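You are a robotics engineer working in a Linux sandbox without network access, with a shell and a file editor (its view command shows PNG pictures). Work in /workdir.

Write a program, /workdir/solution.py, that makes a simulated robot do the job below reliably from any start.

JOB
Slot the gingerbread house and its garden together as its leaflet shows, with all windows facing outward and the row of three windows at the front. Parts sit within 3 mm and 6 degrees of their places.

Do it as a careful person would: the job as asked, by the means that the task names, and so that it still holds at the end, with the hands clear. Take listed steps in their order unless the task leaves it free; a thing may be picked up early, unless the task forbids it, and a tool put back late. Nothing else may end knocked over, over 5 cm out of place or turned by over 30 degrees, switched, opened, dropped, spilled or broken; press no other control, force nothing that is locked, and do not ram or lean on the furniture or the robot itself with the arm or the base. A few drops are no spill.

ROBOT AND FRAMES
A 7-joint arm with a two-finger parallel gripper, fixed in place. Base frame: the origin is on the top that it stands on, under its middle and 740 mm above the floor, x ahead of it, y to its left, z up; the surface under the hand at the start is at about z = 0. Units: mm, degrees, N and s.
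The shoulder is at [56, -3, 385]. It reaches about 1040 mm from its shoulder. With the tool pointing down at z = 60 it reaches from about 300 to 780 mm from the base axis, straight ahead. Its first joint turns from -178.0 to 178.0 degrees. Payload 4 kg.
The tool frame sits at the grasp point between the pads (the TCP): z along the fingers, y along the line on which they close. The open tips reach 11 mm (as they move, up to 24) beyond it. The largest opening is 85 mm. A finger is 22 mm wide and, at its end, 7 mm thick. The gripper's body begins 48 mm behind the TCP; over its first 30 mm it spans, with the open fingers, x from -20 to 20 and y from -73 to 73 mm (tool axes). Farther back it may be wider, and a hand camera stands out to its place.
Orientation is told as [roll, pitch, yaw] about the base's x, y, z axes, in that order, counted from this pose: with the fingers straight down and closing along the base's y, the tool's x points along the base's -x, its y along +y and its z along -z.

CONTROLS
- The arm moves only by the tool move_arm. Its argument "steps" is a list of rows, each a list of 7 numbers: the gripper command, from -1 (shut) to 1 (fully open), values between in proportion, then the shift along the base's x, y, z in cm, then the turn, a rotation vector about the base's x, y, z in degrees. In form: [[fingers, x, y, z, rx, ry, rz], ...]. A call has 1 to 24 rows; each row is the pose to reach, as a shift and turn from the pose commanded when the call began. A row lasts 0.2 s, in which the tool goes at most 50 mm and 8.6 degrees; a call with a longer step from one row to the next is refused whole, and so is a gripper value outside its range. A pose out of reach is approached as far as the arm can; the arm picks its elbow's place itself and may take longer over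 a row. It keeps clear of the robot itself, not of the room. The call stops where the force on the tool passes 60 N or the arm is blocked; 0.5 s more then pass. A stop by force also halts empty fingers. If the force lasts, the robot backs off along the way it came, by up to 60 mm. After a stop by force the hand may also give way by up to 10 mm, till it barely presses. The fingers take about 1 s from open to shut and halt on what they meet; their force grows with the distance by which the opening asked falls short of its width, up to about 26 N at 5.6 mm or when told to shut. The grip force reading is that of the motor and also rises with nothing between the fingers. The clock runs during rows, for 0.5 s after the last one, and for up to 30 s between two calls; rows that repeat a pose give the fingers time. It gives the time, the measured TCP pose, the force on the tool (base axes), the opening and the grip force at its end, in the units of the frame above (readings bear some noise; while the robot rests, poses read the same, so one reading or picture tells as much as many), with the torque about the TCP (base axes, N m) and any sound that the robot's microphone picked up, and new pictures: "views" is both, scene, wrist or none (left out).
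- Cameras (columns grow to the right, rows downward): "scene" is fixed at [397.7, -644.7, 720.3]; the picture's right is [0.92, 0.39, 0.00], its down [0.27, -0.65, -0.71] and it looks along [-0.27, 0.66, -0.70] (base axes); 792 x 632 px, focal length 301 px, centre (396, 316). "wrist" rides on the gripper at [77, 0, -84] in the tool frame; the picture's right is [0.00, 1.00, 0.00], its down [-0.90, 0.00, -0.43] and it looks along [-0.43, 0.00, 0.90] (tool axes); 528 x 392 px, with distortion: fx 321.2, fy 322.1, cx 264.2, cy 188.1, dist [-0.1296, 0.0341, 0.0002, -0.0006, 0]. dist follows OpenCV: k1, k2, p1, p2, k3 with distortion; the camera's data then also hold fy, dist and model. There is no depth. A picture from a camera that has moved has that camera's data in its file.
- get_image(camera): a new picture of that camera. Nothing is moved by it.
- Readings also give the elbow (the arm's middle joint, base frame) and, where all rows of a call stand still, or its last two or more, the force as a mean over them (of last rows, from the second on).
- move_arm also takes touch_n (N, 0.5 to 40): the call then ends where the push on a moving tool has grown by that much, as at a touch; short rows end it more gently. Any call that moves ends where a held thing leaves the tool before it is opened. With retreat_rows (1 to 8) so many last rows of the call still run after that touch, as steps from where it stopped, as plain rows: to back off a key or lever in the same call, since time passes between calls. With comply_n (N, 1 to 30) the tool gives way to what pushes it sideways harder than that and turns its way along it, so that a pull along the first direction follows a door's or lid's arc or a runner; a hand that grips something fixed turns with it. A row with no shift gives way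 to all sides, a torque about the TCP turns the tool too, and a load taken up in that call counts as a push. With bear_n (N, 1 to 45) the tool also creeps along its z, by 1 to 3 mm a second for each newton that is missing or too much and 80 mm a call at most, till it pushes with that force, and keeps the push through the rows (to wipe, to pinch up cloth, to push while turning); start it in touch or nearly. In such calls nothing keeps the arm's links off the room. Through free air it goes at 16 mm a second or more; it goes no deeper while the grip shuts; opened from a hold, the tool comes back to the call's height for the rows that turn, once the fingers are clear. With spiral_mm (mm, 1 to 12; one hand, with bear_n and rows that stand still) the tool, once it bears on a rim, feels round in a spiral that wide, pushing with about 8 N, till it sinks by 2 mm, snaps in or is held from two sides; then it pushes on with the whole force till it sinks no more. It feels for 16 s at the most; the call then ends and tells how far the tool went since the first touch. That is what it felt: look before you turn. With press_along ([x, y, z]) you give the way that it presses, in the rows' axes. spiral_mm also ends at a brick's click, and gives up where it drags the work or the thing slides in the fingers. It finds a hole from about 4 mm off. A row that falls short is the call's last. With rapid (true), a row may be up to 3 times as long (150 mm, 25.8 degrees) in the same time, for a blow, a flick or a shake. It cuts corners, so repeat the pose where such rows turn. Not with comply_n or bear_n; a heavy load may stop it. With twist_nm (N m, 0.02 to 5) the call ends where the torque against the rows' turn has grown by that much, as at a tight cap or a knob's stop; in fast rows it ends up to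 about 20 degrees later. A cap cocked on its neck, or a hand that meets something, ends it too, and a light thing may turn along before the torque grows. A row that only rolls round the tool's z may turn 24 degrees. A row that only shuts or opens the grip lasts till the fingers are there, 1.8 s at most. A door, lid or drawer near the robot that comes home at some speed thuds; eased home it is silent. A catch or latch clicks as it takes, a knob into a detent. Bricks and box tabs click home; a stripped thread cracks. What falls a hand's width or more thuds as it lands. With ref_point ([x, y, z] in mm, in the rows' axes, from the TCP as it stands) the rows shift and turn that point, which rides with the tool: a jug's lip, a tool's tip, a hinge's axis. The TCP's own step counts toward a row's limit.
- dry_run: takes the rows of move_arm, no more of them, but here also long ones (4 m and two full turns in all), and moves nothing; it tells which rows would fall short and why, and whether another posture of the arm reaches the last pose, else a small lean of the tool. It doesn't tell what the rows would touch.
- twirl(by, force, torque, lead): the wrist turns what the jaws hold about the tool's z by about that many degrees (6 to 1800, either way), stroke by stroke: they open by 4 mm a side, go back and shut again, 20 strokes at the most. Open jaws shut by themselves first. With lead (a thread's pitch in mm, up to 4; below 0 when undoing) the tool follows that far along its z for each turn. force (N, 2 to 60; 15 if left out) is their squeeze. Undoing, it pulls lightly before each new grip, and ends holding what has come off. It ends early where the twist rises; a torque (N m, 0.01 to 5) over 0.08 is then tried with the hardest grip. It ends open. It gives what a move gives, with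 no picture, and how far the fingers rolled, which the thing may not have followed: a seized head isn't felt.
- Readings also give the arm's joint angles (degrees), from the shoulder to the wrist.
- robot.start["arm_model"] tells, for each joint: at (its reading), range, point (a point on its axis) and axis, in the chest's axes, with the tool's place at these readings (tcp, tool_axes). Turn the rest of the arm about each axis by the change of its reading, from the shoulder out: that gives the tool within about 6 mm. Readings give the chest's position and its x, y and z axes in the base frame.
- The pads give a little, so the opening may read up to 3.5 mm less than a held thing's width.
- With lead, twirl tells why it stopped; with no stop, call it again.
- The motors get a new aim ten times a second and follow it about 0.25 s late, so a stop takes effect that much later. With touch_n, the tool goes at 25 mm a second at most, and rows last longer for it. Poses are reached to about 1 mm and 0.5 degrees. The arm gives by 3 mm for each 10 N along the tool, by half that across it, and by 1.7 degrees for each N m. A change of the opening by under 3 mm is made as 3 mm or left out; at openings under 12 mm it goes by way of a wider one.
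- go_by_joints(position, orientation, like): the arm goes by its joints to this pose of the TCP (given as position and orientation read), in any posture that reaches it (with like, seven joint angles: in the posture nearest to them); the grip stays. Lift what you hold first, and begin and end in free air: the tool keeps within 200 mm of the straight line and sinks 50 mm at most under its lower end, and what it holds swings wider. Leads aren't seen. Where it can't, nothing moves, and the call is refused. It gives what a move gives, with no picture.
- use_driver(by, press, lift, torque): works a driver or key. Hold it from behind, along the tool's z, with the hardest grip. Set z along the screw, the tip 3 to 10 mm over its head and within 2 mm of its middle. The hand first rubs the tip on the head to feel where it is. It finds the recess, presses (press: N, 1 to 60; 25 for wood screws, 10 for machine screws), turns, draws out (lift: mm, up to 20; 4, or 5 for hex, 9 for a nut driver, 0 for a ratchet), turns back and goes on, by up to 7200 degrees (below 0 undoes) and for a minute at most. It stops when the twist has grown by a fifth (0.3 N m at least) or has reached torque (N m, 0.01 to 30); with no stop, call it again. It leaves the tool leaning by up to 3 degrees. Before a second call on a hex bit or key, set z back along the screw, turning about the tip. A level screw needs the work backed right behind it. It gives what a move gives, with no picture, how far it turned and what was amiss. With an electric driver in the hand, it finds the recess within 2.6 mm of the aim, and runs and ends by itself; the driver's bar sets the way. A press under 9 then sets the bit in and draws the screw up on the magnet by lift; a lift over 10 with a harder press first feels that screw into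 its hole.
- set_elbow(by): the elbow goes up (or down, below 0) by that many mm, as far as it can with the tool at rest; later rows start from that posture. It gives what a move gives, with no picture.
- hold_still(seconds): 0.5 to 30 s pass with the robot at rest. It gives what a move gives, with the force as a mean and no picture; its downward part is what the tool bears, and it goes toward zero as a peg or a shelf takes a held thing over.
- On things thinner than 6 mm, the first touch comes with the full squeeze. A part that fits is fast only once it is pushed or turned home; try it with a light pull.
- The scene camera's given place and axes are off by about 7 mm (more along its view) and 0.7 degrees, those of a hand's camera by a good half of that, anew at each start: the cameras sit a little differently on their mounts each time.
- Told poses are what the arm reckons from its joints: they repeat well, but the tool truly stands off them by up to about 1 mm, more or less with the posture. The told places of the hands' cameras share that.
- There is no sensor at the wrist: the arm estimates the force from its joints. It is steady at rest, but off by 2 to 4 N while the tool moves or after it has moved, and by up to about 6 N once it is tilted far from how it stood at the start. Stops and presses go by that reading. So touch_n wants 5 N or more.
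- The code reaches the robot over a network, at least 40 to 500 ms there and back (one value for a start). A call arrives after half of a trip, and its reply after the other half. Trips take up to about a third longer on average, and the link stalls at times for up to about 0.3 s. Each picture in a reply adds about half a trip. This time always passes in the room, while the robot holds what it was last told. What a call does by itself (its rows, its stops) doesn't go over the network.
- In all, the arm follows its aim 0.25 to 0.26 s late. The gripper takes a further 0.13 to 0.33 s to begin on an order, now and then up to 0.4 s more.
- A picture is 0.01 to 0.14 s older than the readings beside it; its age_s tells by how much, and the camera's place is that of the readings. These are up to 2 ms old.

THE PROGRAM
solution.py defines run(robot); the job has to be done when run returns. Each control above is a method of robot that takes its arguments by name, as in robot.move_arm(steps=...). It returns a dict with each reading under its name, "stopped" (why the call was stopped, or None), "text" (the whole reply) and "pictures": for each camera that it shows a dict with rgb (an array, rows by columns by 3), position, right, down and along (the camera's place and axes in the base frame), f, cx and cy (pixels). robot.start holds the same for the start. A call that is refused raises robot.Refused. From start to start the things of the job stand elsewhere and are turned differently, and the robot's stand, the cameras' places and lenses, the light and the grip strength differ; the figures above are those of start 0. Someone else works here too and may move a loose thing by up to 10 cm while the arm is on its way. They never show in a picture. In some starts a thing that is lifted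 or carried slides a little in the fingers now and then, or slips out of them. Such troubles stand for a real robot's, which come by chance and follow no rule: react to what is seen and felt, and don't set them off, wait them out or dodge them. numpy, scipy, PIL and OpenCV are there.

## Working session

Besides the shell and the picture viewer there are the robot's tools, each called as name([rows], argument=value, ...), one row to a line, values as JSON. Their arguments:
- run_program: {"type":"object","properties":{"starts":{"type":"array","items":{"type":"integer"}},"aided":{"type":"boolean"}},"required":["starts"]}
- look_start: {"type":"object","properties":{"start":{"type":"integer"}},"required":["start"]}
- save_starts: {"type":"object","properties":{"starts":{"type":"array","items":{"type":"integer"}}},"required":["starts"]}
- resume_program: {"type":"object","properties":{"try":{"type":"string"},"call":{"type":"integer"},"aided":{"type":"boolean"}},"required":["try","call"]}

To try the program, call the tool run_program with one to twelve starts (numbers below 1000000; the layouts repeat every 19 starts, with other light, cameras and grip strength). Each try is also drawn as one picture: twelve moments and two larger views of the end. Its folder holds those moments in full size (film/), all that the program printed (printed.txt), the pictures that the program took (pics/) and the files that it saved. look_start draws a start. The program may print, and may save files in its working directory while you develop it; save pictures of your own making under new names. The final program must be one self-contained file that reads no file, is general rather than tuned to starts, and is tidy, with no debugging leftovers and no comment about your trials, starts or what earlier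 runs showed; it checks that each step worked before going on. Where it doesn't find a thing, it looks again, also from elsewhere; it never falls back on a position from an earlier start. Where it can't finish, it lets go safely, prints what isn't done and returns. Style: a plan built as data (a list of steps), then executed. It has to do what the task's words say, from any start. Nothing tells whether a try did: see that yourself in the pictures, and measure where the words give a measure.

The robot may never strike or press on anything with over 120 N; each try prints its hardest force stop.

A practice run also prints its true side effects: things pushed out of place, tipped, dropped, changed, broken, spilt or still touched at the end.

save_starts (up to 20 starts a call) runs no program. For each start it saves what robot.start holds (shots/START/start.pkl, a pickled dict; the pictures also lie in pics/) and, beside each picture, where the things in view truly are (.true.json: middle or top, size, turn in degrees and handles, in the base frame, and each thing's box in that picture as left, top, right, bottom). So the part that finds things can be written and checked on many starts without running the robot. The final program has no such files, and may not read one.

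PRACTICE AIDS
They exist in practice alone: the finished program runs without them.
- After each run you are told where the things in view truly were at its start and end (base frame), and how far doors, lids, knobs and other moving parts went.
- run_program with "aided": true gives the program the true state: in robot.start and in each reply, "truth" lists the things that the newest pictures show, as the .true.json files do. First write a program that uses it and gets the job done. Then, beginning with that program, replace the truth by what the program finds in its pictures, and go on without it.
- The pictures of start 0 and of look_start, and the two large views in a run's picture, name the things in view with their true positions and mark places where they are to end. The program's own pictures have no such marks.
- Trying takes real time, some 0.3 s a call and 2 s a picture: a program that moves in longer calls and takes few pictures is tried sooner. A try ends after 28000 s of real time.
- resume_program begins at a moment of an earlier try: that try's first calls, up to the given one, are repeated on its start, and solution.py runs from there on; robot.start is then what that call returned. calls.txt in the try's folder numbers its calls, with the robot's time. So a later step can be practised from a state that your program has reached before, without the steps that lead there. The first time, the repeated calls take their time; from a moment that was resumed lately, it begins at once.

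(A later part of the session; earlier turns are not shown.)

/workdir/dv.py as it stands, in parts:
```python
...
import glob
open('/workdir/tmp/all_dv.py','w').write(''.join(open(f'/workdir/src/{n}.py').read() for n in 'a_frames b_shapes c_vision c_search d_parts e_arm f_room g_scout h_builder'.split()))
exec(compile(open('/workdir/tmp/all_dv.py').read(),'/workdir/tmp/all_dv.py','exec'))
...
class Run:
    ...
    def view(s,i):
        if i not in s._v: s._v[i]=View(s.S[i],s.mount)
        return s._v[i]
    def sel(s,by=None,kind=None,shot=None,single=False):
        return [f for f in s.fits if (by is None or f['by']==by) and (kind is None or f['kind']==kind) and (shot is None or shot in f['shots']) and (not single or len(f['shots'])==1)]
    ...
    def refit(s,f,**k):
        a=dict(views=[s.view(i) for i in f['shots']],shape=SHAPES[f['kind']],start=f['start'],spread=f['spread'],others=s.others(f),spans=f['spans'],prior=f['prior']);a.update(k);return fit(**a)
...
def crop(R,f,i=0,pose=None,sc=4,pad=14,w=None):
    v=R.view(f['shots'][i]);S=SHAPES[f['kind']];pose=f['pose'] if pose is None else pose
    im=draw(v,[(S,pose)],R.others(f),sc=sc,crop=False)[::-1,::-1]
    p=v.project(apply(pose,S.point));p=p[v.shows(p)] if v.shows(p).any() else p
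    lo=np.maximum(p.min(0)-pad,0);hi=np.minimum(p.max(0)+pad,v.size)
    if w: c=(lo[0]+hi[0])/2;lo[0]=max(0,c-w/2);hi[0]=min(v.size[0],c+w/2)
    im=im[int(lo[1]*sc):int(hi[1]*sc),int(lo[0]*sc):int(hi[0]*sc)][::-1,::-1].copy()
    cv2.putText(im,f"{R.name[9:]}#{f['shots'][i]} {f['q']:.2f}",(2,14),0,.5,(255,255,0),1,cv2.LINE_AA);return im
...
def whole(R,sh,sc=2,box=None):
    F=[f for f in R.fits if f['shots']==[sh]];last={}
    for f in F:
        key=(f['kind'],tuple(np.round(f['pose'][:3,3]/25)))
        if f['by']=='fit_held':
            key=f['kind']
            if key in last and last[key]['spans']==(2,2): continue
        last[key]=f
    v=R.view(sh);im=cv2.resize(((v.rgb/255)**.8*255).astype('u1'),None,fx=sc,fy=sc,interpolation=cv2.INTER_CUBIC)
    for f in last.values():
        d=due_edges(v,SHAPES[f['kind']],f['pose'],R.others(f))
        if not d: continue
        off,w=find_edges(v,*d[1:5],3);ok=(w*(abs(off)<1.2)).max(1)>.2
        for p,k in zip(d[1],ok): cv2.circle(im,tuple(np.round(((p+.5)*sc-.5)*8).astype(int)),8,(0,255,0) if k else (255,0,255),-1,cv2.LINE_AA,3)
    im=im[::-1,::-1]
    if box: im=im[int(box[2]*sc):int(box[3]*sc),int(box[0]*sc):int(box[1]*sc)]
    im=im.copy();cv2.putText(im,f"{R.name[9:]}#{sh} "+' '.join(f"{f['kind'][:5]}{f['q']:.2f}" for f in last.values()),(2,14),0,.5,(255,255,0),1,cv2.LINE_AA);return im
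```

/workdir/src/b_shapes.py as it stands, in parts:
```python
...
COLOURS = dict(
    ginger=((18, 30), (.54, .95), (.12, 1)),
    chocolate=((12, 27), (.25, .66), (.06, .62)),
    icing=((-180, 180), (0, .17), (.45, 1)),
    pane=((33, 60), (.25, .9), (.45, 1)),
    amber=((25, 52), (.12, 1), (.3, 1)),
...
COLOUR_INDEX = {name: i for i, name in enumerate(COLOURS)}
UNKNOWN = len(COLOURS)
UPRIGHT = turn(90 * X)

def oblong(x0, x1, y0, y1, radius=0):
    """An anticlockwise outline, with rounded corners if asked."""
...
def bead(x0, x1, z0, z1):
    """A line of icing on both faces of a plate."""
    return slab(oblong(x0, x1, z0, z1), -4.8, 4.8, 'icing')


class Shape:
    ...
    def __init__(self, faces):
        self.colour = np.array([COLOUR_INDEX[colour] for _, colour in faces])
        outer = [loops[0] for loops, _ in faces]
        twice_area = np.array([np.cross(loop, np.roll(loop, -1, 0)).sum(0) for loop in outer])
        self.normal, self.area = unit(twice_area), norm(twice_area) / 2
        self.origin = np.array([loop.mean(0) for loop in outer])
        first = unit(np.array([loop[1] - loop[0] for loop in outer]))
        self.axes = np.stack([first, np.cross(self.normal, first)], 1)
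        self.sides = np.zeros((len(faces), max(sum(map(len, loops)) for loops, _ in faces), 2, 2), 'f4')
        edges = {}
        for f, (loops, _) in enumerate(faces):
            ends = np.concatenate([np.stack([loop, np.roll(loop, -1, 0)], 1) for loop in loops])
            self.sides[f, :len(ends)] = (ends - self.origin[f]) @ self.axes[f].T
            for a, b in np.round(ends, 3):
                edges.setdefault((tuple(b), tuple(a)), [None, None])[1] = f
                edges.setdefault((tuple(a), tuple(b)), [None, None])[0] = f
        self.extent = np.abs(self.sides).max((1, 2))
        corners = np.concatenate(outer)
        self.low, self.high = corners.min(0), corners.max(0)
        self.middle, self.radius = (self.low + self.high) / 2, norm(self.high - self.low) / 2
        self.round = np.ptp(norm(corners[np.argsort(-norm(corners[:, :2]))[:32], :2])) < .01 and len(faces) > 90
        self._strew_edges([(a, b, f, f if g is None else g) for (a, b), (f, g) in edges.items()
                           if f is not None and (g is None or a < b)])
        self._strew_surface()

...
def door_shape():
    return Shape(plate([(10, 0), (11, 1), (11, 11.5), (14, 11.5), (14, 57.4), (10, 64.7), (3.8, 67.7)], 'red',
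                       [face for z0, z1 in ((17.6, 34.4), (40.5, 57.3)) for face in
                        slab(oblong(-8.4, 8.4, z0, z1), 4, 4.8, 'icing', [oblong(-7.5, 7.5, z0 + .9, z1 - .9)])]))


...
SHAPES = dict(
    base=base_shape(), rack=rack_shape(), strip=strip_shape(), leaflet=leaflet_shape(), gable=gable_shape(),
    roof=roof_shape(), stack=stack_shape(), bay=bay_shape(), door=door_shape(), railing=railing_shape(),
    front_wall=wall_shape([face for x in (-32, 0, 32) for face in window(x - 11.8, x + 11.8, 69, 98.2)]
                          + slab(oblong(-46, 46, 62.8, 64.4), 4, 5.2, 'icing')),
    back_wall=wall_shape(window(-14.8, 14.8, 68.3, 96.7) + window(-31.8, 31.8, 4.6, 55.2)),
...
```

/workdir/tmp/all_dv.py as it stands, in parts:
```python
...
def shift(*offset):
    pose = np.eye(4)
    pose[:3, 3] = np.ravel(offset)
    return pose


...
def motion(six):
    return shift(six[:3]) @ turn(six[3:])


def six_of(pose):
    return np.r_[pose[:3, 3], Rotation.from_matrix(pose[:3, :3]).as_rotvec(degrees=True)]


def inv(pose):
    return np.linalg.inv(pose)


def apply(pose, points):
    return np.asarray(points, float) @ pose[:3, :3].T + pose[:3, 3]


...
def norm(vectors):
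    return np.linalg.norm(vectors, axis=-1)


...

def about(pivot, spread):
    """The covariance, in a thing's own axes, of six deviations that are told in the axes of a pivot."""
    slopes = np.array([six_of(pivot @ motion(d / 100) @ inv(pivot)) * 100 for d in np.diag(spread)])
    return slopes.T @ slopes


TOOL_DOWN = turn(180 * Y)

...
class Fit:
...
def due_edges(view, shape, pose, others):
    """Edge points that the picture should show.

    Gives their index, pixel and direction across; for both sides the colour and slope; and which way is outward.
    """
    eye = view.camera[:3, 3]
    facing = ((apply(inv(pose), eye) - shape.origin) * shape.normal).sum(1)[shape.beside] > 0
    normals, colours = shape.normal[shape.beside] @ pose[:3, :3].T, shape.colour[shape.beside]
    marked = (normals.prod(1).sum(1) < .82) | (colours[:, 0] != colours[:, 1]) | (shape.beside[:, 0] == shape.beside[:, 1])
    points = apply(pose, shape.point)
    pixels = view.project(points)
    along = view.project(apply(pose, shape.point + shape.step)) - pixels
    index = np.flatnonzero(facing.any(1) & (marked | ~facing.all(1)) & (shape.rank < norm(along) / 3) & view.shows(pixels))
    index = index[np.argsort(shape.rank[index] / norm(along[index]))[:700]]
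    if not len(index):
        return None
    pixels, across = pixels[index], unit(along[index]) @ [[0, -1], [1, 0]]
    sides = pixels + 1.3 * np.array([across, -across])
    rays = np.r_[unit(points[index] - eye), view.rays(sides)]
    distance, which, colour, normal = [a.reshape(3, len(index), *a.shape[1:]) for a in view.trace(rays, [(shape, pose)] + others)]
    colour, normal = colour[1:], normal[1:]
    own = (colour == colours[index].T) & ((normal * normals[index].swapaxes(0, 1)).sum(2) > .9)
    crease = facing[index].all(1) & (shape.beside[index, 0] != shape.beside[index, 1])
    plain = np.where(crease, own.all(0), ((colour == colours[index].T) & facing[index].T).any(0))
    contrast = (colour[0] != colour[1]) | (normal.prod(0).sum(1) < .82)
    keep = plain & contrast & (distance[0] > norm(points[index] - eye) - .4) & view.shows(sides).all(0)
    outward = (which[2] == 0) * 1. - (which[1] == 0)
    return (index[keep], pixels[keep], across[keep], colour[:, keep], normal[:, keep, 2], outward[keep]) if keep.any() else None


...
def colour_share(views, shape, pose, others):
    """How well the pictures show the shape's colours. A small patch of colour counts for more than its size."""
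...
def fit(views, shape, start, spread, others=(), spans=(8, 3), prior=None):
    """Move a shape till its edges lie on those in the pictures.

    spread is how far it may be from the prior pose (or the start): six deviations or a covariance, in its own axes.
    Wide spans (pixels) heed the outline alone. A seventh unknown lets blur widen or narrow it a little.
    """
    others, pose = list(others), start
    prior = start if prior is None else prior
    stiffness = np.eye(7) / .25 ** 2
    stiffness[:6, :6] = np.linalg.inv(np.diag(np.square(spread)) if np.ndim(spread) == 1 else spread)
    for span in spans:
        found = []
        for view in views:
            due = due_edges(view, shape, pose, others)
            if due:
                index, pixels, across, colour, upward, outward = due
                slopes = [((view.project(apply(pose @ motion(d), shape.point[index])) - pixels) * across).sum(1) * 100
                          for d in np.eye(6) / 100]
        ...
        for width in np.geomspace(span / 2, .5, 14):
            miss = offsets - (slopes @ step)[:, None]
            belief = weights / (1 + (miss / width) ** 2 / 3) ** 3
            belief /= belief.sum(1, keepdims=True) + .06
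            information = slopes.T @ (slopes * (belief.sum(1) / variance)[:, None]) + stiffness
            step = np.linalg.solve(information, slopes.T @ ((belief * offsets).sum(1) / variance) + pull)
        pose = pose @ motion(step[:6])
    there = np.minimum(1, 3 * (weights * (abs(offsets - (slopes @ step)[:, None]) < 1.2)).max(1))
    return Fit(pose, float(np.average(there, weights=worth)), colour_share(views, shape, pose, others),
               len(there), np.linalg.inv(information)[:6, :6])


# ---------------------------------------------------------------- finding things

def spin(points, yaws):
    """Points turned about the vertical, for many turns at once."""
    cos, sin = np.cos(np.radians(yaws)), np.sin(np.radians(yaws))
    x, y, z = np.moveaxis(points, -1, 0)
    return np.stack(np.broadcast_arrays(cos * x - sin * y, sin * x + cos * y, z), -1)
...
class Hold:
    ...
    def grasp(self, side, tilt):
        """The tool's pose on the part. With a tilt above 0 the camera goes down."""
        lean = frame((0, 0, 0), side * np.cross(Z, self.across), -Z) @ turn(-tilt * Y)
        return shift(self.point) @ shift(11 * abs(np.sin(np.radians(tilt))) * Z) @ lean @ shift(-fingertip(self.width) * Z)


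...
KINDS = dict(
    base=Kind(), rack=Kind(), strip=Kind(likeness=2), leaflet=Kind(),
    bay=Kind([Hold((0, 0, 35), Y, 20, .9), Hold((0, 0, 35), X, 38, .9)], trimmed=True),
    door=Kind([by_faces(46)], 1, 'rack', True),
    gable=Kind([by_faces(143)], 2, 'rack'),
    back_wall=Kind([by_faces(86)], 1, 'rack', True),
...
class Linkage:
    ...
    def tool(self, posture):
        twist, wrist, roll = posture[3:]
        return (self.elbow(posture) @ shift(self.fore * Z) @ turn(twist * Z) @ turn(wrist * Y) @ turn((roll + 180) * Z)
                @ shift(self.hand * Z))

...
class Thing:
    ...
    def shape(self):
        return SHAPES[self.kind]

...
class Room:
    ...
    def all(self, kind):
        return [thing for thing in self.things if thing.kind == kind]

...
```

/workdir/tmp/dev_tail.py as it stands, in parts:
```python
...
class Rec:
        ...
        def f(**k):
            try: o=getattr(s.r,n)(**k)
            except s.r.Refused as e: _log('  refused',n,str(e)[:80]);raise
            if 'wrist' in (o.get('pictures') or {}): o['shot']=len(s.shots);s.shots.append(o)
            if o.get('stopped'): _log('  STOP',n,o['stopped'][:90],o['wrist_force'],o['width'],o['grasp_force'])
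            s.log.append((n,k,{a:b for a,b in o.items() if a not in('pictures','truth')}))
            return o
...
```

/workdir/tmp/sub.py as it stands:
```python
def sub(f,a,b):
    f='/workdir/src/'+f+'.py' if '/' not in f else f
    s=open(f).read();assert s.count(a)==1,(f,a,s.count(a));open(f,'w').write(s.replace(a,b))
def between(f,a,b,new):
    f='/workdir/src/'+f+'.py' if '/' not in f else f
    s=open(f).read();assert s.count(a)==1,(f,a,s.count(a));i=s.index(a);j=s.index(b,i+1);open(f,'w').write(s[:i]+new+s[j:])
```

```bash
cd /workdir && cat > tmp/v2.py <<'E'
exec(open('/workdir/dv.py').read())
def ov(R,sh,kind,sc=3,w=150,**k):
    F=[f for f in R.sel(kind=kind,shot=sh,single=True)];f=[g for g in F if g['spans']==(2,2)] or F;f=dict(f[0]);g=R.refit(f,**k);f.update(pose=g.pose,q=g.quality)
    return crop(R,f,sc=sc,w=w)
if __name__=='__main__':
    R=Run('018_start1');a=[ov(R,s,'gable',w=70) for s in(49,50,52,64,65,68,76,78)]
    R=Run('018_start2');a+=[ov(R,157,'railing',sc=6,w=45)]
    h=max(i.shape[0] for i in a);cv2.imwrite('pics/v1.png',np.hstack([np.pad(i,((0,h-i.shape[0]),(0,0),(0,0))) for i in a])[...,::-1])
E
python tmp/v2.py; grep -n "" runs/018_start1/dev.txt | sed -n '/left gable/,/back wall/p' | cut -c1-200 | head -70
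```

```text
74:[112|44|227] choose left gable 0.3 tilt 0 8 [  39.62 -328.22   46.35] 0.1s
75:[116|45|234]   track gable0.87/182 [-0.32 -0.62  1.68 -0.59 -0.16  0.24]
76:[119|46|241]   track gable0.82/200 [-1.07  0.96 -2.56 -0.29  1.07 -0.26]
77:[120|47|243]   track gable0.85/306 [ 1.08  0.57  0.9  -0.22  0.09  0.3 ]
78:[121|48|244]   track gable0.83/280 [-1.17 -0.38 -0.42 -0.33  0.86 -0.57]
79:[122|49|246]   track gable0.78/335 [ 0.83  0.57  0.58 -0.1   0.27  0.51]
80:[129|49|258]   squeeze 0.7999999999999998 4.4 7.5
81:[130|50|260]   held gable0.79/208 [ 0.01 -0.01  0.01 -0.   -0.03 -0.01] F 4.0 7.5
82:[130|50|260]   firm [ 1.26  1.23 -0.54  0.42 -0.27 -0.27]
83:[134|51|266]   held gable0.77/120 [-0.42 -0.78 -0.1  -0.45  0.21  0.18] F 4.5 7.5
84:[134|51|266]   seat base0.92/467 off [-0.15 -0.17 74.48 -0.41 -0.31  0.05] hosts [ 0.  0.  0. -0.] W [-1.6, 0.0, -0.7]
85:[135|52|269]   held gable0.92/105 [-0.53 -0.98 -0.09 -0.48  0.27  0.09] F 4.3 7.5
86:[135|52|269]   seat base0.89/461 off [-0.04 -0.38 14.07 -0.15  0.12  0.04] hosts [ 0.  0. -0.  0.] W [-0.1, 0.6, -1.2]
87:[136|53|270]   held gable0.89/90 [-0.53 -0.91 -0.1  -0.45  0.28  0.14] F 4.4 7.5
88:[136|53|270]   seat base0.90/444 off [-0.44  0.93 14.8   0.27 -0.09  0.05] hosts [0. 0. 0. 0.] W [-0.2, 1.7, -1.7]
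89:[137|54|272]   held gable0.90/90 [-0.5  -0.93 -0.1  -0.45  0.27  0.1 ] F 4.5 7.5
90:[137|54|272]   seat base0.91/444 off [ 0.13  0.75 14.52  0.25 -0.09  0.05] hosts [ 0. -0.  0. -0.] W [0.7, 0.3, -1.9]
91:[138|55|274]   held gable0.92/105 [-0.51 -0.99 -0.09 -0.49  0.27  0.11] F 4.3 7.5
92:[138|55|274]   seat base0.89/461 off [-0.4  -0.61 15.27 -0.15  0.13  0.03] hosts [ 0.  0.  0. -0.] W [0.7, 1.5, -1.1]
93:[139|56|276]   held gable0.93/105 [-0.55 -0.97 -0.1  -0.48  0.29  0.11] F 4.8 7.5
94:[139|56|276]   seat base0.88/461 off [-0.16 -0.5  14.34 -0.17  0.16  0.03] hosts [ 0. -0. -0.  0.] W [-0.4, 0.1, -2.0]
95:[140|57|278]   held gable0.93/105 [-0.58 -0.95 -0.1  -0.48  0.3   0.13] F 4.3 7.5
96:[140|57|278]   seat base0.90/460 off [-0.26 -0.56 13.98 -0.15  0.1   0.04] hosts [ 0.  0. -0.  0.] W [-0.5, 0.7, -0.7]
97:[141|58|279]   held gable0.89/90 [-0.54 -0.92 -0.11 -0.44  0.29  0.09] F 4.5 7.5
98:[141|58|279]   seat base0.90/444 off [ 0.71  0.95 14.32  0.23 -0.07  0.05] hosts [ 0.  0.  0. -0.] W [-0.5, 1.2, -1.0]
99:[142|59|281]   held gable0.85/90 [-1.2  -0.94 -0.05 -0.48  0.5   0.15] F 4.1 7.5
100:[142|59|281]   seat base0.88/439 off [ 0.66  0.93  7.49  0.24 -0.02  0.03] hosts [-0.  0.  0.  0.] W [0.2, 0.8, -1.7]
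101:[143|60|282]   held gable0.78/119 [-0.88 -0.84  0.   -0.4   0.37  0.2 ] F 4.2 7.5
102:[146|61|287]   seat base0.91/463 off  hosts [ 0.  0.  0. -0.] W [-0.8, 1.1, -1.5]
103:[146|61|287] PLACED left gable gable0.89/97 [ 0.34  0.07  2.51 -0.07 -0.38  0.28]
104:[146|61|287] choose right gable 1.2 tilt 20 8 [ 147.09 -215.33   46.52] 0.0s
105:[149|62|292]   track gable0.85/181 [-0.22 -0.05  1.01 -0.68 -0.15  0.14]
106:[152|63|297]   track gable0.93/179 [-2.15  1.    2.7  -0.37  0.59 -0.32]
107:[153|64|299]   track gable0.83/293 [ 0.93 -0.16  1.19 -0.47  0.3  -0.3 ]
108:[160|64|312]   squeeze 0.7999999999999998 4.0 8.1
109:[161|65|314]   held gable0.91/197 [-0.01 -0.01 -0.02 -0.    0.02  0.01] F 4.2 7.5
110:[161|65|314]   firm [ 0.04  0.88 -0.12  0.17  0.05 -0.14]
111:[165|66|322]   held gable0.82/185 [ 0.64 -0.85 -0.16 -0.33 -0.21 -0.04] F 4.0 7.5
112:[165|66|322]   seat base0.83/206 off [ 0.87 -0.87 73.69  0.42 -0.08 -0.05] hosts [ 0. -0.  0. -0.] W [-0.4, 0.7, -0.1]
113:[166|67|324]   held gable0.79/138 [ 0.45 -0.48 -0.05 -0.2  -0.13  0.13] F 4.0 7.5
114:[166|67|324]   seat base0.61/285 off [-1.    0.68 14.58 -0.15  0.31  0.03] hosts [-0.  0.  0.  0.] W [0.2, 1.6, -0.2]
115:[167|68|326]   held gable0.80/140 [ 0.38 -0.44 -0.06 -0.2  -0.12  0.15] F 4.1 7.5
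116:[167|68|326]   seat base0.65/281 off [-0.1  -0.75 14.61  0.    0.04  0.06] hosts [0. 0. 0. 0.] W [0.2, 1.1, -0.6]
117:[168|69|328]   held gable0.80/138 [ 0.44 -0.49 -0.1  -0.21 -0.13  0.13] F 4.4 7.5
118:[168|69|328]   seat base0.62/304 off [-0.    0.03 14.56 -0.24  0.04 -0.08] hosts [0. 0. 0. 0.] W [0.3, 0.6, -0.5]
119:[169|70|329]   held gable0.83/151 [-0.3  -0.53 -0.06 -0.2   0.1  -0.08] F 3.3 7.5
120:[169|70|329]   seat base0.63/307 off [ 0.08 -0.    8.6  -0.22  0.06 -0.05] hosts [ 0. -0.  0.  0.] W [-0.4, 0.3, -0.2]
121:[170|71|331]   held gable0.86/142 [-0.32 -0.47 -0.07 -0.17  0.13 -0.08] F 3.3 7.5
122:[173|72|336]   seat base0.69/239 off  hosts [ 0. -0.  0.  0.] W [-0.2, 1.8, -0.3]
123:[173|72|336]  ! release it doesn't sit in its place [('gable', 0.86), ('base', 0.69), ('gable', 0.93)]
124:[173|72|336] choose right gable 0.3 tilt 0 8 [457.45 -91.26 139.29] 0.0s
125:[176|73|343]   track gable0.74/129 [-2.65 -1.12  7.71 -0.7  -0.08 -0.18]
126:[176|73|343]   track pilla0.93/30 [-0.19 -0.71 -0.   -0.28  0.08 -2.35]
127:[179|74|350]   track gable0.58/102 [-0.39  0.43 -0.28 -0.41  0.73 -0.43]
128:[180|75|352]   track gable0.53/211 [ 1.16 -0.33  0.86 -0.25 -0.23  0.27]
129:[181|76|353]   track gable0.66/225 [-0.72  1.94 -0.06  0.3   1.06  0.54]
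130:[182|77|354]   track gable0.63/224 [-0.26  0.08 -2.37  0.22  1.08 -0.95]
131:[187|77|363]   squeeze 0.7999999999999998 5.1 7.5
132:[188|78|365]   held gable0.74/101 [ 0.02  0.05  0.02  0.03 -0.01  0.01] F 4.5 7.5
133:[188|78|365]   firm [-0.07 -0.51  0.43 -0.43  0.03  0.23]
134:[191|79|368]   held gable0.77/111 [-0.04  0.15  0.06  0.29  0.02  0.15] F 4.2 7.5
135:[191|79|368]   seat base0.96/329 off [-0.34  0.19 74.72  0.3  -0.19 -0.06] hosts [ 0. -0.  0. -0.] W [-0.3, 2.3, -1.3]
136:[192|80|370]   held gable0.66/91 [ 0.05 -0.16  0.03 -0.08 -0.02  0.01] F 4.8 7.5 best 0.76 [-0.51  0.56  9.41 -0.04 -0.31  0.61]
137:[192|80|370]   seat base0.82/322 off [-0.58 -0.25 14.45 -0.2   0.32  0.01] hosts [ 0.  0.  0. -0.] W [0.6, 0.9, -1.8]
138:[193|81|372]   held gable0.61/100 [ 0.03  0.    0.03  0.   -0.01  0.11] F 4.7 7.5 best 0.6 [-0.65  0.51  6.04  0.14  0.25  0.4 ]
139:[193|81|372]   seat base0.81/333 off [ 0.93 -0.79 14.41 -0.09 -0.31 -0.07] hosts [ 0.  0.  0. -0.] W [0.4, 1.8, -1.9]
140:[194|82|374]   held gable0.69/92 [ 0.04 -0.15  0.04 -0.1  -0.02  0.08] F 5.1 7.5 best 0.79 [-0.52  0.47  9.45 -0.06 -0.31  0.55]
141:[194|82|374]   seat base0.87/317 off [-0.1   0.8  14.6   0.27  0.08 -0.01] hosts [ 0.  0.  0. -0.] W [-0.5, 1.0, -1.8]
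142:[195|83|376]   held gable0.67/92 [ 0.04 -0.13  0.04 -0.08 -0.02  0.09] F 4.8 7.5 best 0.76 [-0.51  0.5   9.44 -0.06 -0.32  0.6 ]
143:[195|83|376]   seat base0.84/324 off [-0.45  0.33 14.68  0.21  0.01  0.01] hosts [0. 0. 0. 0.] W [-1.2, 1.3, -1.7]
```

View /workdir/pics/v1.png

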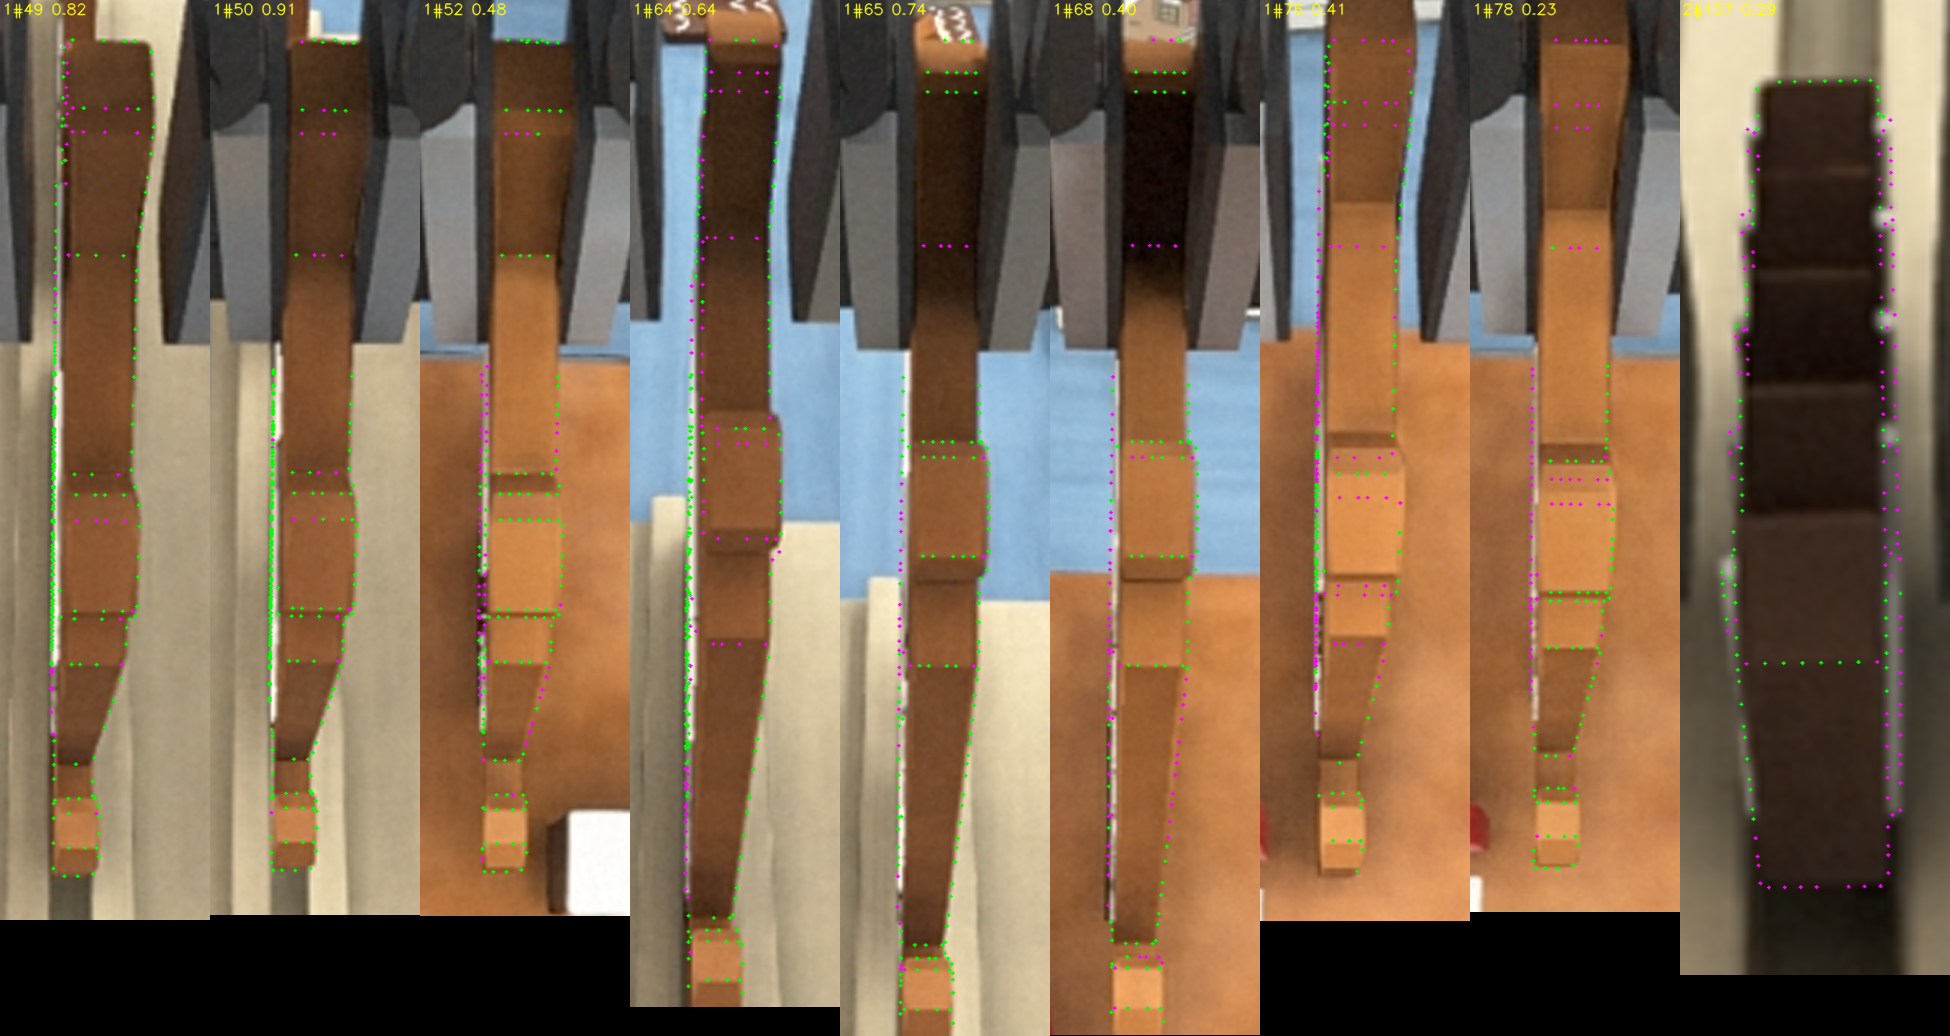

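```bash
cd /workdir && sed -n '/choose right gable/,/SKIP right gable/p' runs/018_start5/dev.txt | cut -c1-175 | sed -e 's/hosts.*W/W/' | head -62; grep -h squeeze runs/018_start*/dev.txt | awk '{printf "%.1f/%s ",$3,$4}'
```

```text
[166|73|399] choose right gable 3.7 tilt 40 8 [204.24 147.92 133.44] 0.0s
[169|74|404]   track gable0.86/173 [-0.1  -0.33  0.61 -0.52 -0.    0.03]
[171|74|408]   refused go_by_joints it found no way there; nothing moved
[173|75|414]   track gable0.97/130 [-0.72 -2.16  0.65 -0.14  0.11 -0.39]
[174|76|417]   track gable0.95/240 [ 2.59  0.74  0.26  0.03 -0.53  0.29]
[179|76|428]   squeeze 0.7999999999999998 4.9 7.6
[180|77|430]   held gable0.87/176 [ 0.11  0.04 -0.01  0.01 -0.03  0.02] F 5.1 7.6
[180|77|430]   firm [ 2.43  0.52 -0.12  0.23 -0.66  0.08]
[184|78|440]   held gable0.89/176 [-0.04  0.53 -0.07  0.2   0.03  0.07] F 5.4 7.6
[184|78|440]   seat base0.62/134 off [ 0.27  0.17 74.17 -0.22  0.54 -0.02] W [2.0, 1.6, 0.3]
[185|79|443]   held gable0.88/176 [-0.15  0.77 -0.15  0.29  0.07  0.1 ] F 5.6 7.6
[185|79|443]   seat base0.88/145 off [ 0.06 -0.28 14.51  0.19 -0.32 -0.01] W [1.6, 2.2, 0.6]
[186|80|445]   held gable0.88/176 [-0.12  0.75 -0.13  0.29  0.07  0.11] F 5.2 7.6
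[186|80|445]   seat base0.93/146 off [ 0.25  0.62 14.73 -0.03  0.13  0.09] W [0.9, 1.1, 1.1]
[187|81|447]   held gable0.87/176 [-0.12  0.71 -0.14  0.27  0.07  0.1 ] F 5.4 7.6
[187|81|447]   seat base0.96/148 off [-0.54  0.13 14.03  0.01  0.13  0.1 ] W [1.4, 2.3, -0.2]
[188|82|450]   held gable0.89/176 [-0.16  0.71 -0.14  0.27  0.08  0.1 ] F 5.5 7.6
[188|82|450]   seat base0.90/149 off [-0.85 -0.13 14.79  0.02  0.13  0.17] W [1.8, 2.1, 0.8]
[189|83|452]   held gable0.89/176 [-0.22  0.72 -0.17  0.27  0.11  0.1 ] F 5.1 7.6
[189|83|452]   seat base0.96/148 off [-0.65 -0.01 14.58 -0.    0.07  0.22] W [2.0, 1.7, 1.5]
[190|84|454]   held gable0.88/176 [-0.18  0.79 -0.15  0.31  0.08  0.1 ] F 5.2 7.6
[190|84|454]   seat base0.93/145 off [ 0.12  0.16 14.72  0.04  0.07 -0.4 ] W [1.7, 2.6, 0.7]
[191|85|457]   held gable0.90/176 [-0.16  0.75 -0.14  0.28  0.08  0.11] F 5.1 7.6
[191|85|457]   seat base0.97/145 off [ 0.27  0.34 14.76  0.16 -0.32  0.12] W [1.6, 1.5, 0.6]
[192|86|458]   held gable0.88/177 [-0.51  0.46  0.15  0.16  0.32  0.07] F 4.5 7.6
[192|86|458]   seat base0.97/149 off [ 1.91  0.13 10.67  0.15 -0.42  0.18] W [1.5, 0.9, 3.9]
[193|87|460]   held gable0.90/177 [-0.53  0.42  0.16  0.14  0.32  0.06] F 4.5 7.6
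[193|87|460]   seat base0.97/149 off [ 0.94  0.18 12.    0.23 -0.29  0.14] W [1.7, 1.0, -1.1]
[194|88|462]   held gable0.88/177 [-0.56  0.45  0.13  0.16  0.33  0.06] F 5.1 7.6
[194|88|462]   seat base0.96/145 off [-0.08 -0.56 14.59 -0.49 -0.01  0.05] W [1.6, 2.0, 0.5]
[195|89|464]   held gable0.89/177 [-0.54  0.47  0.15  0.16  0.33  0.07] F 4.8 7.6
[195|89|464]   seat base0.97/147 off [-0.25  0.56 14.    0.08  0.23 -0.35] W [1.3, 1.0, 1.9]
[196|90|466]   held gable0.87/177 [-0.43  0.46  0.45  0.17  0.34  0.04] F 5.4 7.6
[196|90|466]   seat base0.97/151 off [ 0.06  0.02 10.04 -0.   -0.03 -0.33] W [0.6, 1.5, 4.9]
[197|91|468]   held gable0.83/176 [-0.4   0.41  0.41  0.15  0.3   0.04] F 4.8 7.6
[197|91|468]   seat base0.97/148 off [-0.32  0.24 12.48  0.02  0.21 -0.43] W [0.9, 2.1, -0.4]
[198|92|470]   held gable0.85/176 [-0.47  0.48  0.45  0.17  0.34  0.07] F 5.2 7.6
[198|92|470]   seat base0.97/144 off [ 0.36  0.66 14.18  0.23 -0.2   0.22] W [0.7, 1.4, 0.8]
[199|93|473]   held gable0.83/176 [-0.34  0.57  0.36  0.2   0.25  0.07] F 5.0 7.6
[199|93|473]   seat base0.93/145 off [ 0.    0.49 14.41  0.17 -0.22  0.14] W [1.5, 1.6, 0.7]
[200|94|475]   held gable0.80/176 [-0.13  0.72  0.2   0.26  0.11  0.09] F 5.0 7.6
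[200|94|475]   seat base0.89/146 off [-0.05 -2.62 14.63 -0.43  0.15  0.1 ] W [1.1, 1.8, 0.4]
[201|95|477]   held gable0.82/176 [-0.33  0.49  0.38  0.17  0.25  0.07] F 5.1 7.6
[201|95|477]   seat base0.95/144 off [ 0.22  0.48 14.85  0.16 -0.08 -0.05] W [1.9, 1.7, -0.4]
[202|96|480]   held gable0.83/176 [-0.28  0.48  0.36  0.17  0.22  0.06] F 5.0 7.6
[202|96|480]   seat base0.95/146 off [ 0.11  0.13 14.72  0.18 -0.08  0.04] W [0.8, 2.0, -0.9]
[203|97|482]   held gable0.83/176 [-0.38  0.49  0.38  0.17  0.28  0.06] F 5.5 7.6
[203|97|482]   seat base0.94/147 off [ 0.28  0.15 13.95  0.21 -0.1   0.02] W [2.4, 1.2, 0.5]
[204|98|484]   held gable0.80/178 [-0.07  0.9   0.6   0.36  0.16  0.05] F 4.7 7.6
[204|98|484]   seat base0.92/149 off [ 0.72 -0.72  9.45  0.02  0.15 -0.01] W [1.7, 0.6, 2.8]
[205|99|486]   held gable0.67/176 [ 0.12  0.98 -0.02  0.38 -0.04  0.1 ] F 4.8 7.6 best 0.71 [12.85  0.83  6.72  0.43 -3.63 -0.22]
[208|100|494]   seat base0.50/135 off  W [1.5, 2.4, -0.1]
[208|100|494]  ! release it doesn't sit in its place [('gable', 0.64), ('gable', 0.62), ('gable', 0.63), ('base', 0.5), ('gable', 0.03)]
[208|100|494] choose right gable 0.5 tilt 0 8 [  59.26  429.29 -138.67] 0.0s
[209|100|495]   refused go_by_joints it found no way there; nothing moved
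[212|101|503]   track gable0.26/117 [ 0.98  2.66 -0.    0.68 -0.04  3.44]
[212|101|503]   track pilla0.84/34 [-0.02  0.37 -0.2   0.25 -0.02  4.77]
[213|101|505]   refused go_by_joints it found no way there; nothing moved
[215|102|510]   track base0.81/367 [ 0.    0.33 -0.37 -0.63 -0.43  0.06]
[215|102|510] search gable 0.35[327,159,-45] 0.00[312,31,129] 0.00[295,52,-47] 0.1s
[221|103|523]   refused go_by_joints it found no way there; nothing moved
[224|104|531]   track base0.84/353 [-0.38 -0.42 -0.05 -0.15  0.23  0.02]
0.9/1.6 0.7/4.1 0.8/4.4 0.8/4.0 0.8/5.1 0.8/4.5 0.8/4.4 0.9/1.5 0.9/1.8 0.9/2.7 0.8/2.0 0.8/2.1 0.8/2.5 0.8/2.2 0.8/2.3 0.8/4.0 0.9/4.6 0.8/4.7 0.7/4.4 1.2/2.9 1.2/1.1 2.6/1.2 0.9/2.3 0.8/5.3 0.8/4.5 0.8/4.4 0.7/4.6 0.8/4.6 0.9/1.4 0.8/2.4 0.8/4.7 0.8/4.3 1.2/3.2 0.9/1.9 0.8/4.9 0.8/4.6 0.8/4.9 0.9/2.1 0.8/2.1 0.8/2.2 0.8/5.0 0.8/4.0 0.8/4.6 0.8/4.1 2.5/1.4 2.5/1.4 3.0/1.1 2.6/1.2 1.2/1.5 0.9/3.1 0.8/2.5 0.8/2.6 0.8/2.5 0.8/2.2 0.8/2.1 0.9/1.3 0.9/1.4 1.0/1.7 0.9/1.6 0.8/1.4 1.2/2.0 0.0/the 0.0/the 0.0/the 
```

```bash
cd /workdir && cp -r src tmp/src_ctx6a && python - <<'E'
exec(open('tmp/sub.py').read())
# piping: colour only
sub('b_shapes',"    pane=((33, 60)","    piping=((-180, 180), (0, .45), (.3, 1)),\n    pane=((33, 60)")
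sub('b_shapes',"UNKNOWN = len(COLOURS)\n","PIPING, UNKNOWN = COLOUR_INDEX['piping'], len(COLOURS)     # piping is too thin for its edges to be found\n")
sub('b_shapes',"-4.8, 4.8, 'icing')","-4.6, 4.6, 'piping')")
sub('b_shapes',"4, 4.8, 'icing', [oblong(-7.5","4, 4.6, 'piping', [oblong(-7.5")
sub('b_shapes',"if f is not None and (g is None or a < b)])","if f is not None and (g is None or a < b) and self.colour[f] != PIPING])")
sub('c_vision',"    colour, normal = colour[1:], normal[1:]\n","    colour, normal = np.where(colour[1:] == PIPING, UNKNOWN, colour[1:]), normal[1:]\n")
sub('c_vision',"crease = facing[index].all(1) & (shape.beside[index, 0] != shape.beside[index, 1])","crease = facing[index].all(1) & (shape.beside[index, 0] != shape.beside[index, 1]) & (which[1:] == 0).all(0)") if 0 else None
sub('c_vision','''    return Fit(pose, float(np.average(there, weights=worth)), colour_share(views, shape, pose, others),
               len(there), np.linalg.inv(information)[:6, :6])
''','''    return Fit(pose, float(np.average(there, weights=worth)), colour_share(views, shape, pose, others),
               len(there), np.linalg.inv(information)[:6, :6])


def hunt(views, shape, pose, spread, others, tries=16):
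    """The best of many fits that begin here and there within the spread."""
    steps = np.random.default_rng(0).normal(size=(tries, 6)) * np.linspace(0, 1.2, tries)[:, None]
    return max((fit(views, shape, pose @ motion(np.linalg.cholesky(covariance(spread)) @ step), spread, others, (10, 4, 2), pose)
                for step in steps), key=lambda found: found.quality)
''')
sub('c_vision',"np.linalg.inv(np.diag(np.square(spread)) if np.ndim(spread) == 1 else spread)","np.linalg.inv(covariance(spread))")
between('a_frames','def about(','TOOL_DOWN =','''def covariance(spread):
    """The spread of a pose is given as six deviations (shift, then turn) or as a covariance."""
    return np.diag(np.square(spread)) if np.ndim(spread) == 1 else spread


def about(pivot, spread):
    """The covariance, in a thing's own axes, of a spread that is told in the axes of a pivot."""
    slopes = np.array([six_of(pivot @ motion(d / 100) @ inv(pivot)) * 100 for d in np.eye(6)])
    return slopes.T @ covariance(spread) @ slopes


''')
E
cat > tmp/rs.py <<'E'
exec(open('/workdir/dv.py').read())
KK=sys.argv[1].split(',')
for name in sys.argv[2:]:
    R=Run(name);seq=[];pose=None;lastk=None
    for f in R.fits:
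        if KK!=['all'] and f['kind'] not in KK: continue
        if f['by']=='settle' and len(f['shots'])==1 and KINDS[f['kind']].holds:
            v=R.view(f['shots'][0]);d=norm(v.camera[:3,3]-apply(f['pose'],SHAPES[f['kind']].middle))
            if d<260:
                g=R.refit(f,spread=(2,2,.35,.4,.15,3),spans=(6,3,2));seq.append((f['kind'],'t',f,g));off=six_of(inv(v.tool)@g.pose);tl=v.tool;pose=g.pose
        if f['by']=='fit_held' and f['spans']==(5,2):
            v=R.view(f['shots'][0]);grasp=inv(pose)@tl;nom=inv(f['start'])@v.tool
            o=six_of(inv(grasp)@nom);grasp=grasp@motion(o*(0,1,0,1,0,1))
        elif f['by']=='fit_held' and f['spans']==(2,2):
            v=R.view(f['shots'][0]);p=v.tool@inv(grasp)
            g=R.refit(f,start=p,prior=p,spread=about(grasp@shift(14*Z),(.2,.6,.2,.5,.2,.6)),spans=(4,2));g.off=six_of(inv(p)@g.pose)
            seq.append((f['kind'],'h',f,g))
        if len(R._v)>10: R._v={}
    last=None;print('\n==',name,end='')
    for kind,t,f,g in seq:
        if kind!=last or (t=='t' and lt=='h'): print(f"\n{kind[:7]:8s}#{f['shots'][0]}",end=' ');n=0
        last,lt=kind,t;print(f"{t if t!='h' else ''}{g.quality*100:.0f}",end=' ');n+=t=='h'
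        if t=='h' and n in(1,3): print(str(g.off[:3].round(1)).replace('  ',' '),end=' ')
E
K=gable,door,railing,crown,front_wall,back_wall,trunk
(OMP_NUM_THREADS=1 python tmp/rs.py $K 018_start1 018_start2 > tmp/o1.txt 2>&1 &  OMP_NUM_THREADS=1 python tmp/rs.py $K 018_start8 018_start5 > tmp/o2.txt 2>&1; wait); cat tmp/o1.txt tmp/o2.txt
```

```text
== 018_start1
door    #35 t99 t96 t89 t69 96 [ 0.3 -0.1 0.3] 95 85 [0.4 0.5 0.2] 83 93 
gable   #46 t90 t90 t89 t90 92 [ 1.1 1.2 -0.1] 81 83 [1.3 1.4 0.2] 76 77 81 80 76 73 68 77 
gable   #63 t89 t70 84 [-0.4 1.1 -0.1] 69 54 [-0.3 0.4 0.7] 60 53 54 47 
gable   #74 t76 t62 t51 t51 35 [-0.5 -1.  0.4] 51 50 [-0.5 -0.8 0.3] 45 46 40 40 42 42 36 61 
back_wa #91 t95 t78 96 [-0.4 0.3 0.4] 87 86 [-0.4 0.1 0.3] 87 80 89 82 
back_wa #102 t7 t30 
front_w #106 t77 t94 t94 92 [ 0.1 0.1 -0.1] 84 91 [ 0.3 -0.1 0.8] 86 93 93 92 93 73 50 
trunk   #363 t90 t74 75 [-0.2 -0.2 0.2] 79 83 [-0.3 -0.1 0. ] 85 82 85 83 87 
crown   #375 t93 t77 t89 68 [-0.3 0.3 0. ] 59 58 [0.4 0.8 0.1] 58 54 48 62 70 
railing #388 t92 t74 t69 t63 78 [ 0. -0.6 0.1] 77 71 [ 0.1 -0.2 0.1] 67 68 66 75 60 53 
railing #403 t92 t56 t76 93 [-0.6 -0.4 0.4] 85 87 [-0.6 -1.1 0.4] 77 89 79 83 73 
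== 018_start2
door    #36 t95 t78 t92 t85 97 [0.1 0.3 0.1] 100 100 [0.3 0.3 0.1] 100 97 98 90 100 
gable   #50 t87 t83 t85 86 [-1.3 -1.7 -0.3] 86 73 [-1.4 -0.5 -0.3] 84 88 80 81 78 79 84 80 
gable   #66 t62 t56 t60 t58 39 [-1.3 0.5 0.5] 46 60 [-1.4 -0.3 0.5] 40 41 37 39 
gable   #79 t57 t57 t54 t51 41 [-0.3 1.5 0.4] 48 38 [-0.5 1.4 0.5] 37 40 38 39 42 39 39 
gable   #95 t60 t56 t56 40 [-0.5 0.3 0. ] 51 43 [-0.3 0.3 -0.3] 41 42 43 41 39 
trunk   #129 t93 t85 t81 93 [-0.2 -0.7 0.1] 91 89 [ 0.2 -0.7 0.2] 94 86 91 91 86 87 
crown   #143 t96 t92 t90 93 [-0.4 0.4 -0.4] 77 88 [-0.2 0.3 -0.4] 74 84 73 73 86 
railing #156 t93 t65 t81 t60 t86 t67 t89 t62 t89 t67 t84 t69 
== 018_start8
door    #76 t94 t96 94 [-0.1 -0.5 0. ] 92 91 [-0.  0.1 -0.1] 94 95 92 88 93 
gable   #88 t87 t86 t91 90 [-0.7 0.7 -0.2] 90 90 [ 0.7 -0.6 -0.2] 89 60 
gable   #98 t89 t84 t86 88 [-0.1 1.  0.1] 90 83 [ 0.1 0.9 -0.1] 85 86 86 83 78 
gable   #111 t70 t52 t47 34 [-0.2 0.8 0. ] 46 38 [ 0.3 0.1 -0. ] 37 38 38 37 38 33 34 35 
back_wa #127 t94 t92 98 [-0.1 -0.7 -0.1] 77 83 [-0.1 -0.9 0.3] 90 89 89 89 89 88 88 87 78 
front_w #143 t93 t97 92 [-0.1 0.9 -0.1] 90 89 [-0.1 -0.5 0.4] 75 84 78 68 86 85 78 80 81 
== 018_start5
door    #43 t98 t94 91 [ 0.1 -0.1 -0. ] 97 90 [ 0.2 0.4 -0.1] 98 94 99 95 99 99 69 96 
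gable   #58 t91 t82 t80 t82 92 [-0.6 -0.1 -0.1] 94 87 [-0.8 1.  0. ] 88 84 86 86 87 86 84 82 
gable   #75 t93 t86 90 [ 0.1 0.2 -0.1] 83 81 [-0.2 1.2 -0.2] 83 82 83 83 82 81 82 83 81 82 83 83 82 83 81 82 82 82 84 63 
trunk   #173 t97 t78 92 [ 0.1 -0.2 -0.1] 85 90 [-0. -0.1 -0.1] 90 91 89 88 90 
crown   #185 t93 t83 t97 t86 89 [-0.1 0.4 0.1] 80 84 [-0.1 0.1 0.2] 93 67 
railing #196 t96 t75 t78 76 [-0.3 0.3 0.1] 74 72 [-0.2 0.3 0.3] 64 68 67 67 71 
railing #209 t92 t66 t91 t73 t91 t79 t69 78 [-0.5 0.3 0.3] 86 75 [-0.5 0.2 0.3] 71 71 70 78 81 59 74 82 81 
```

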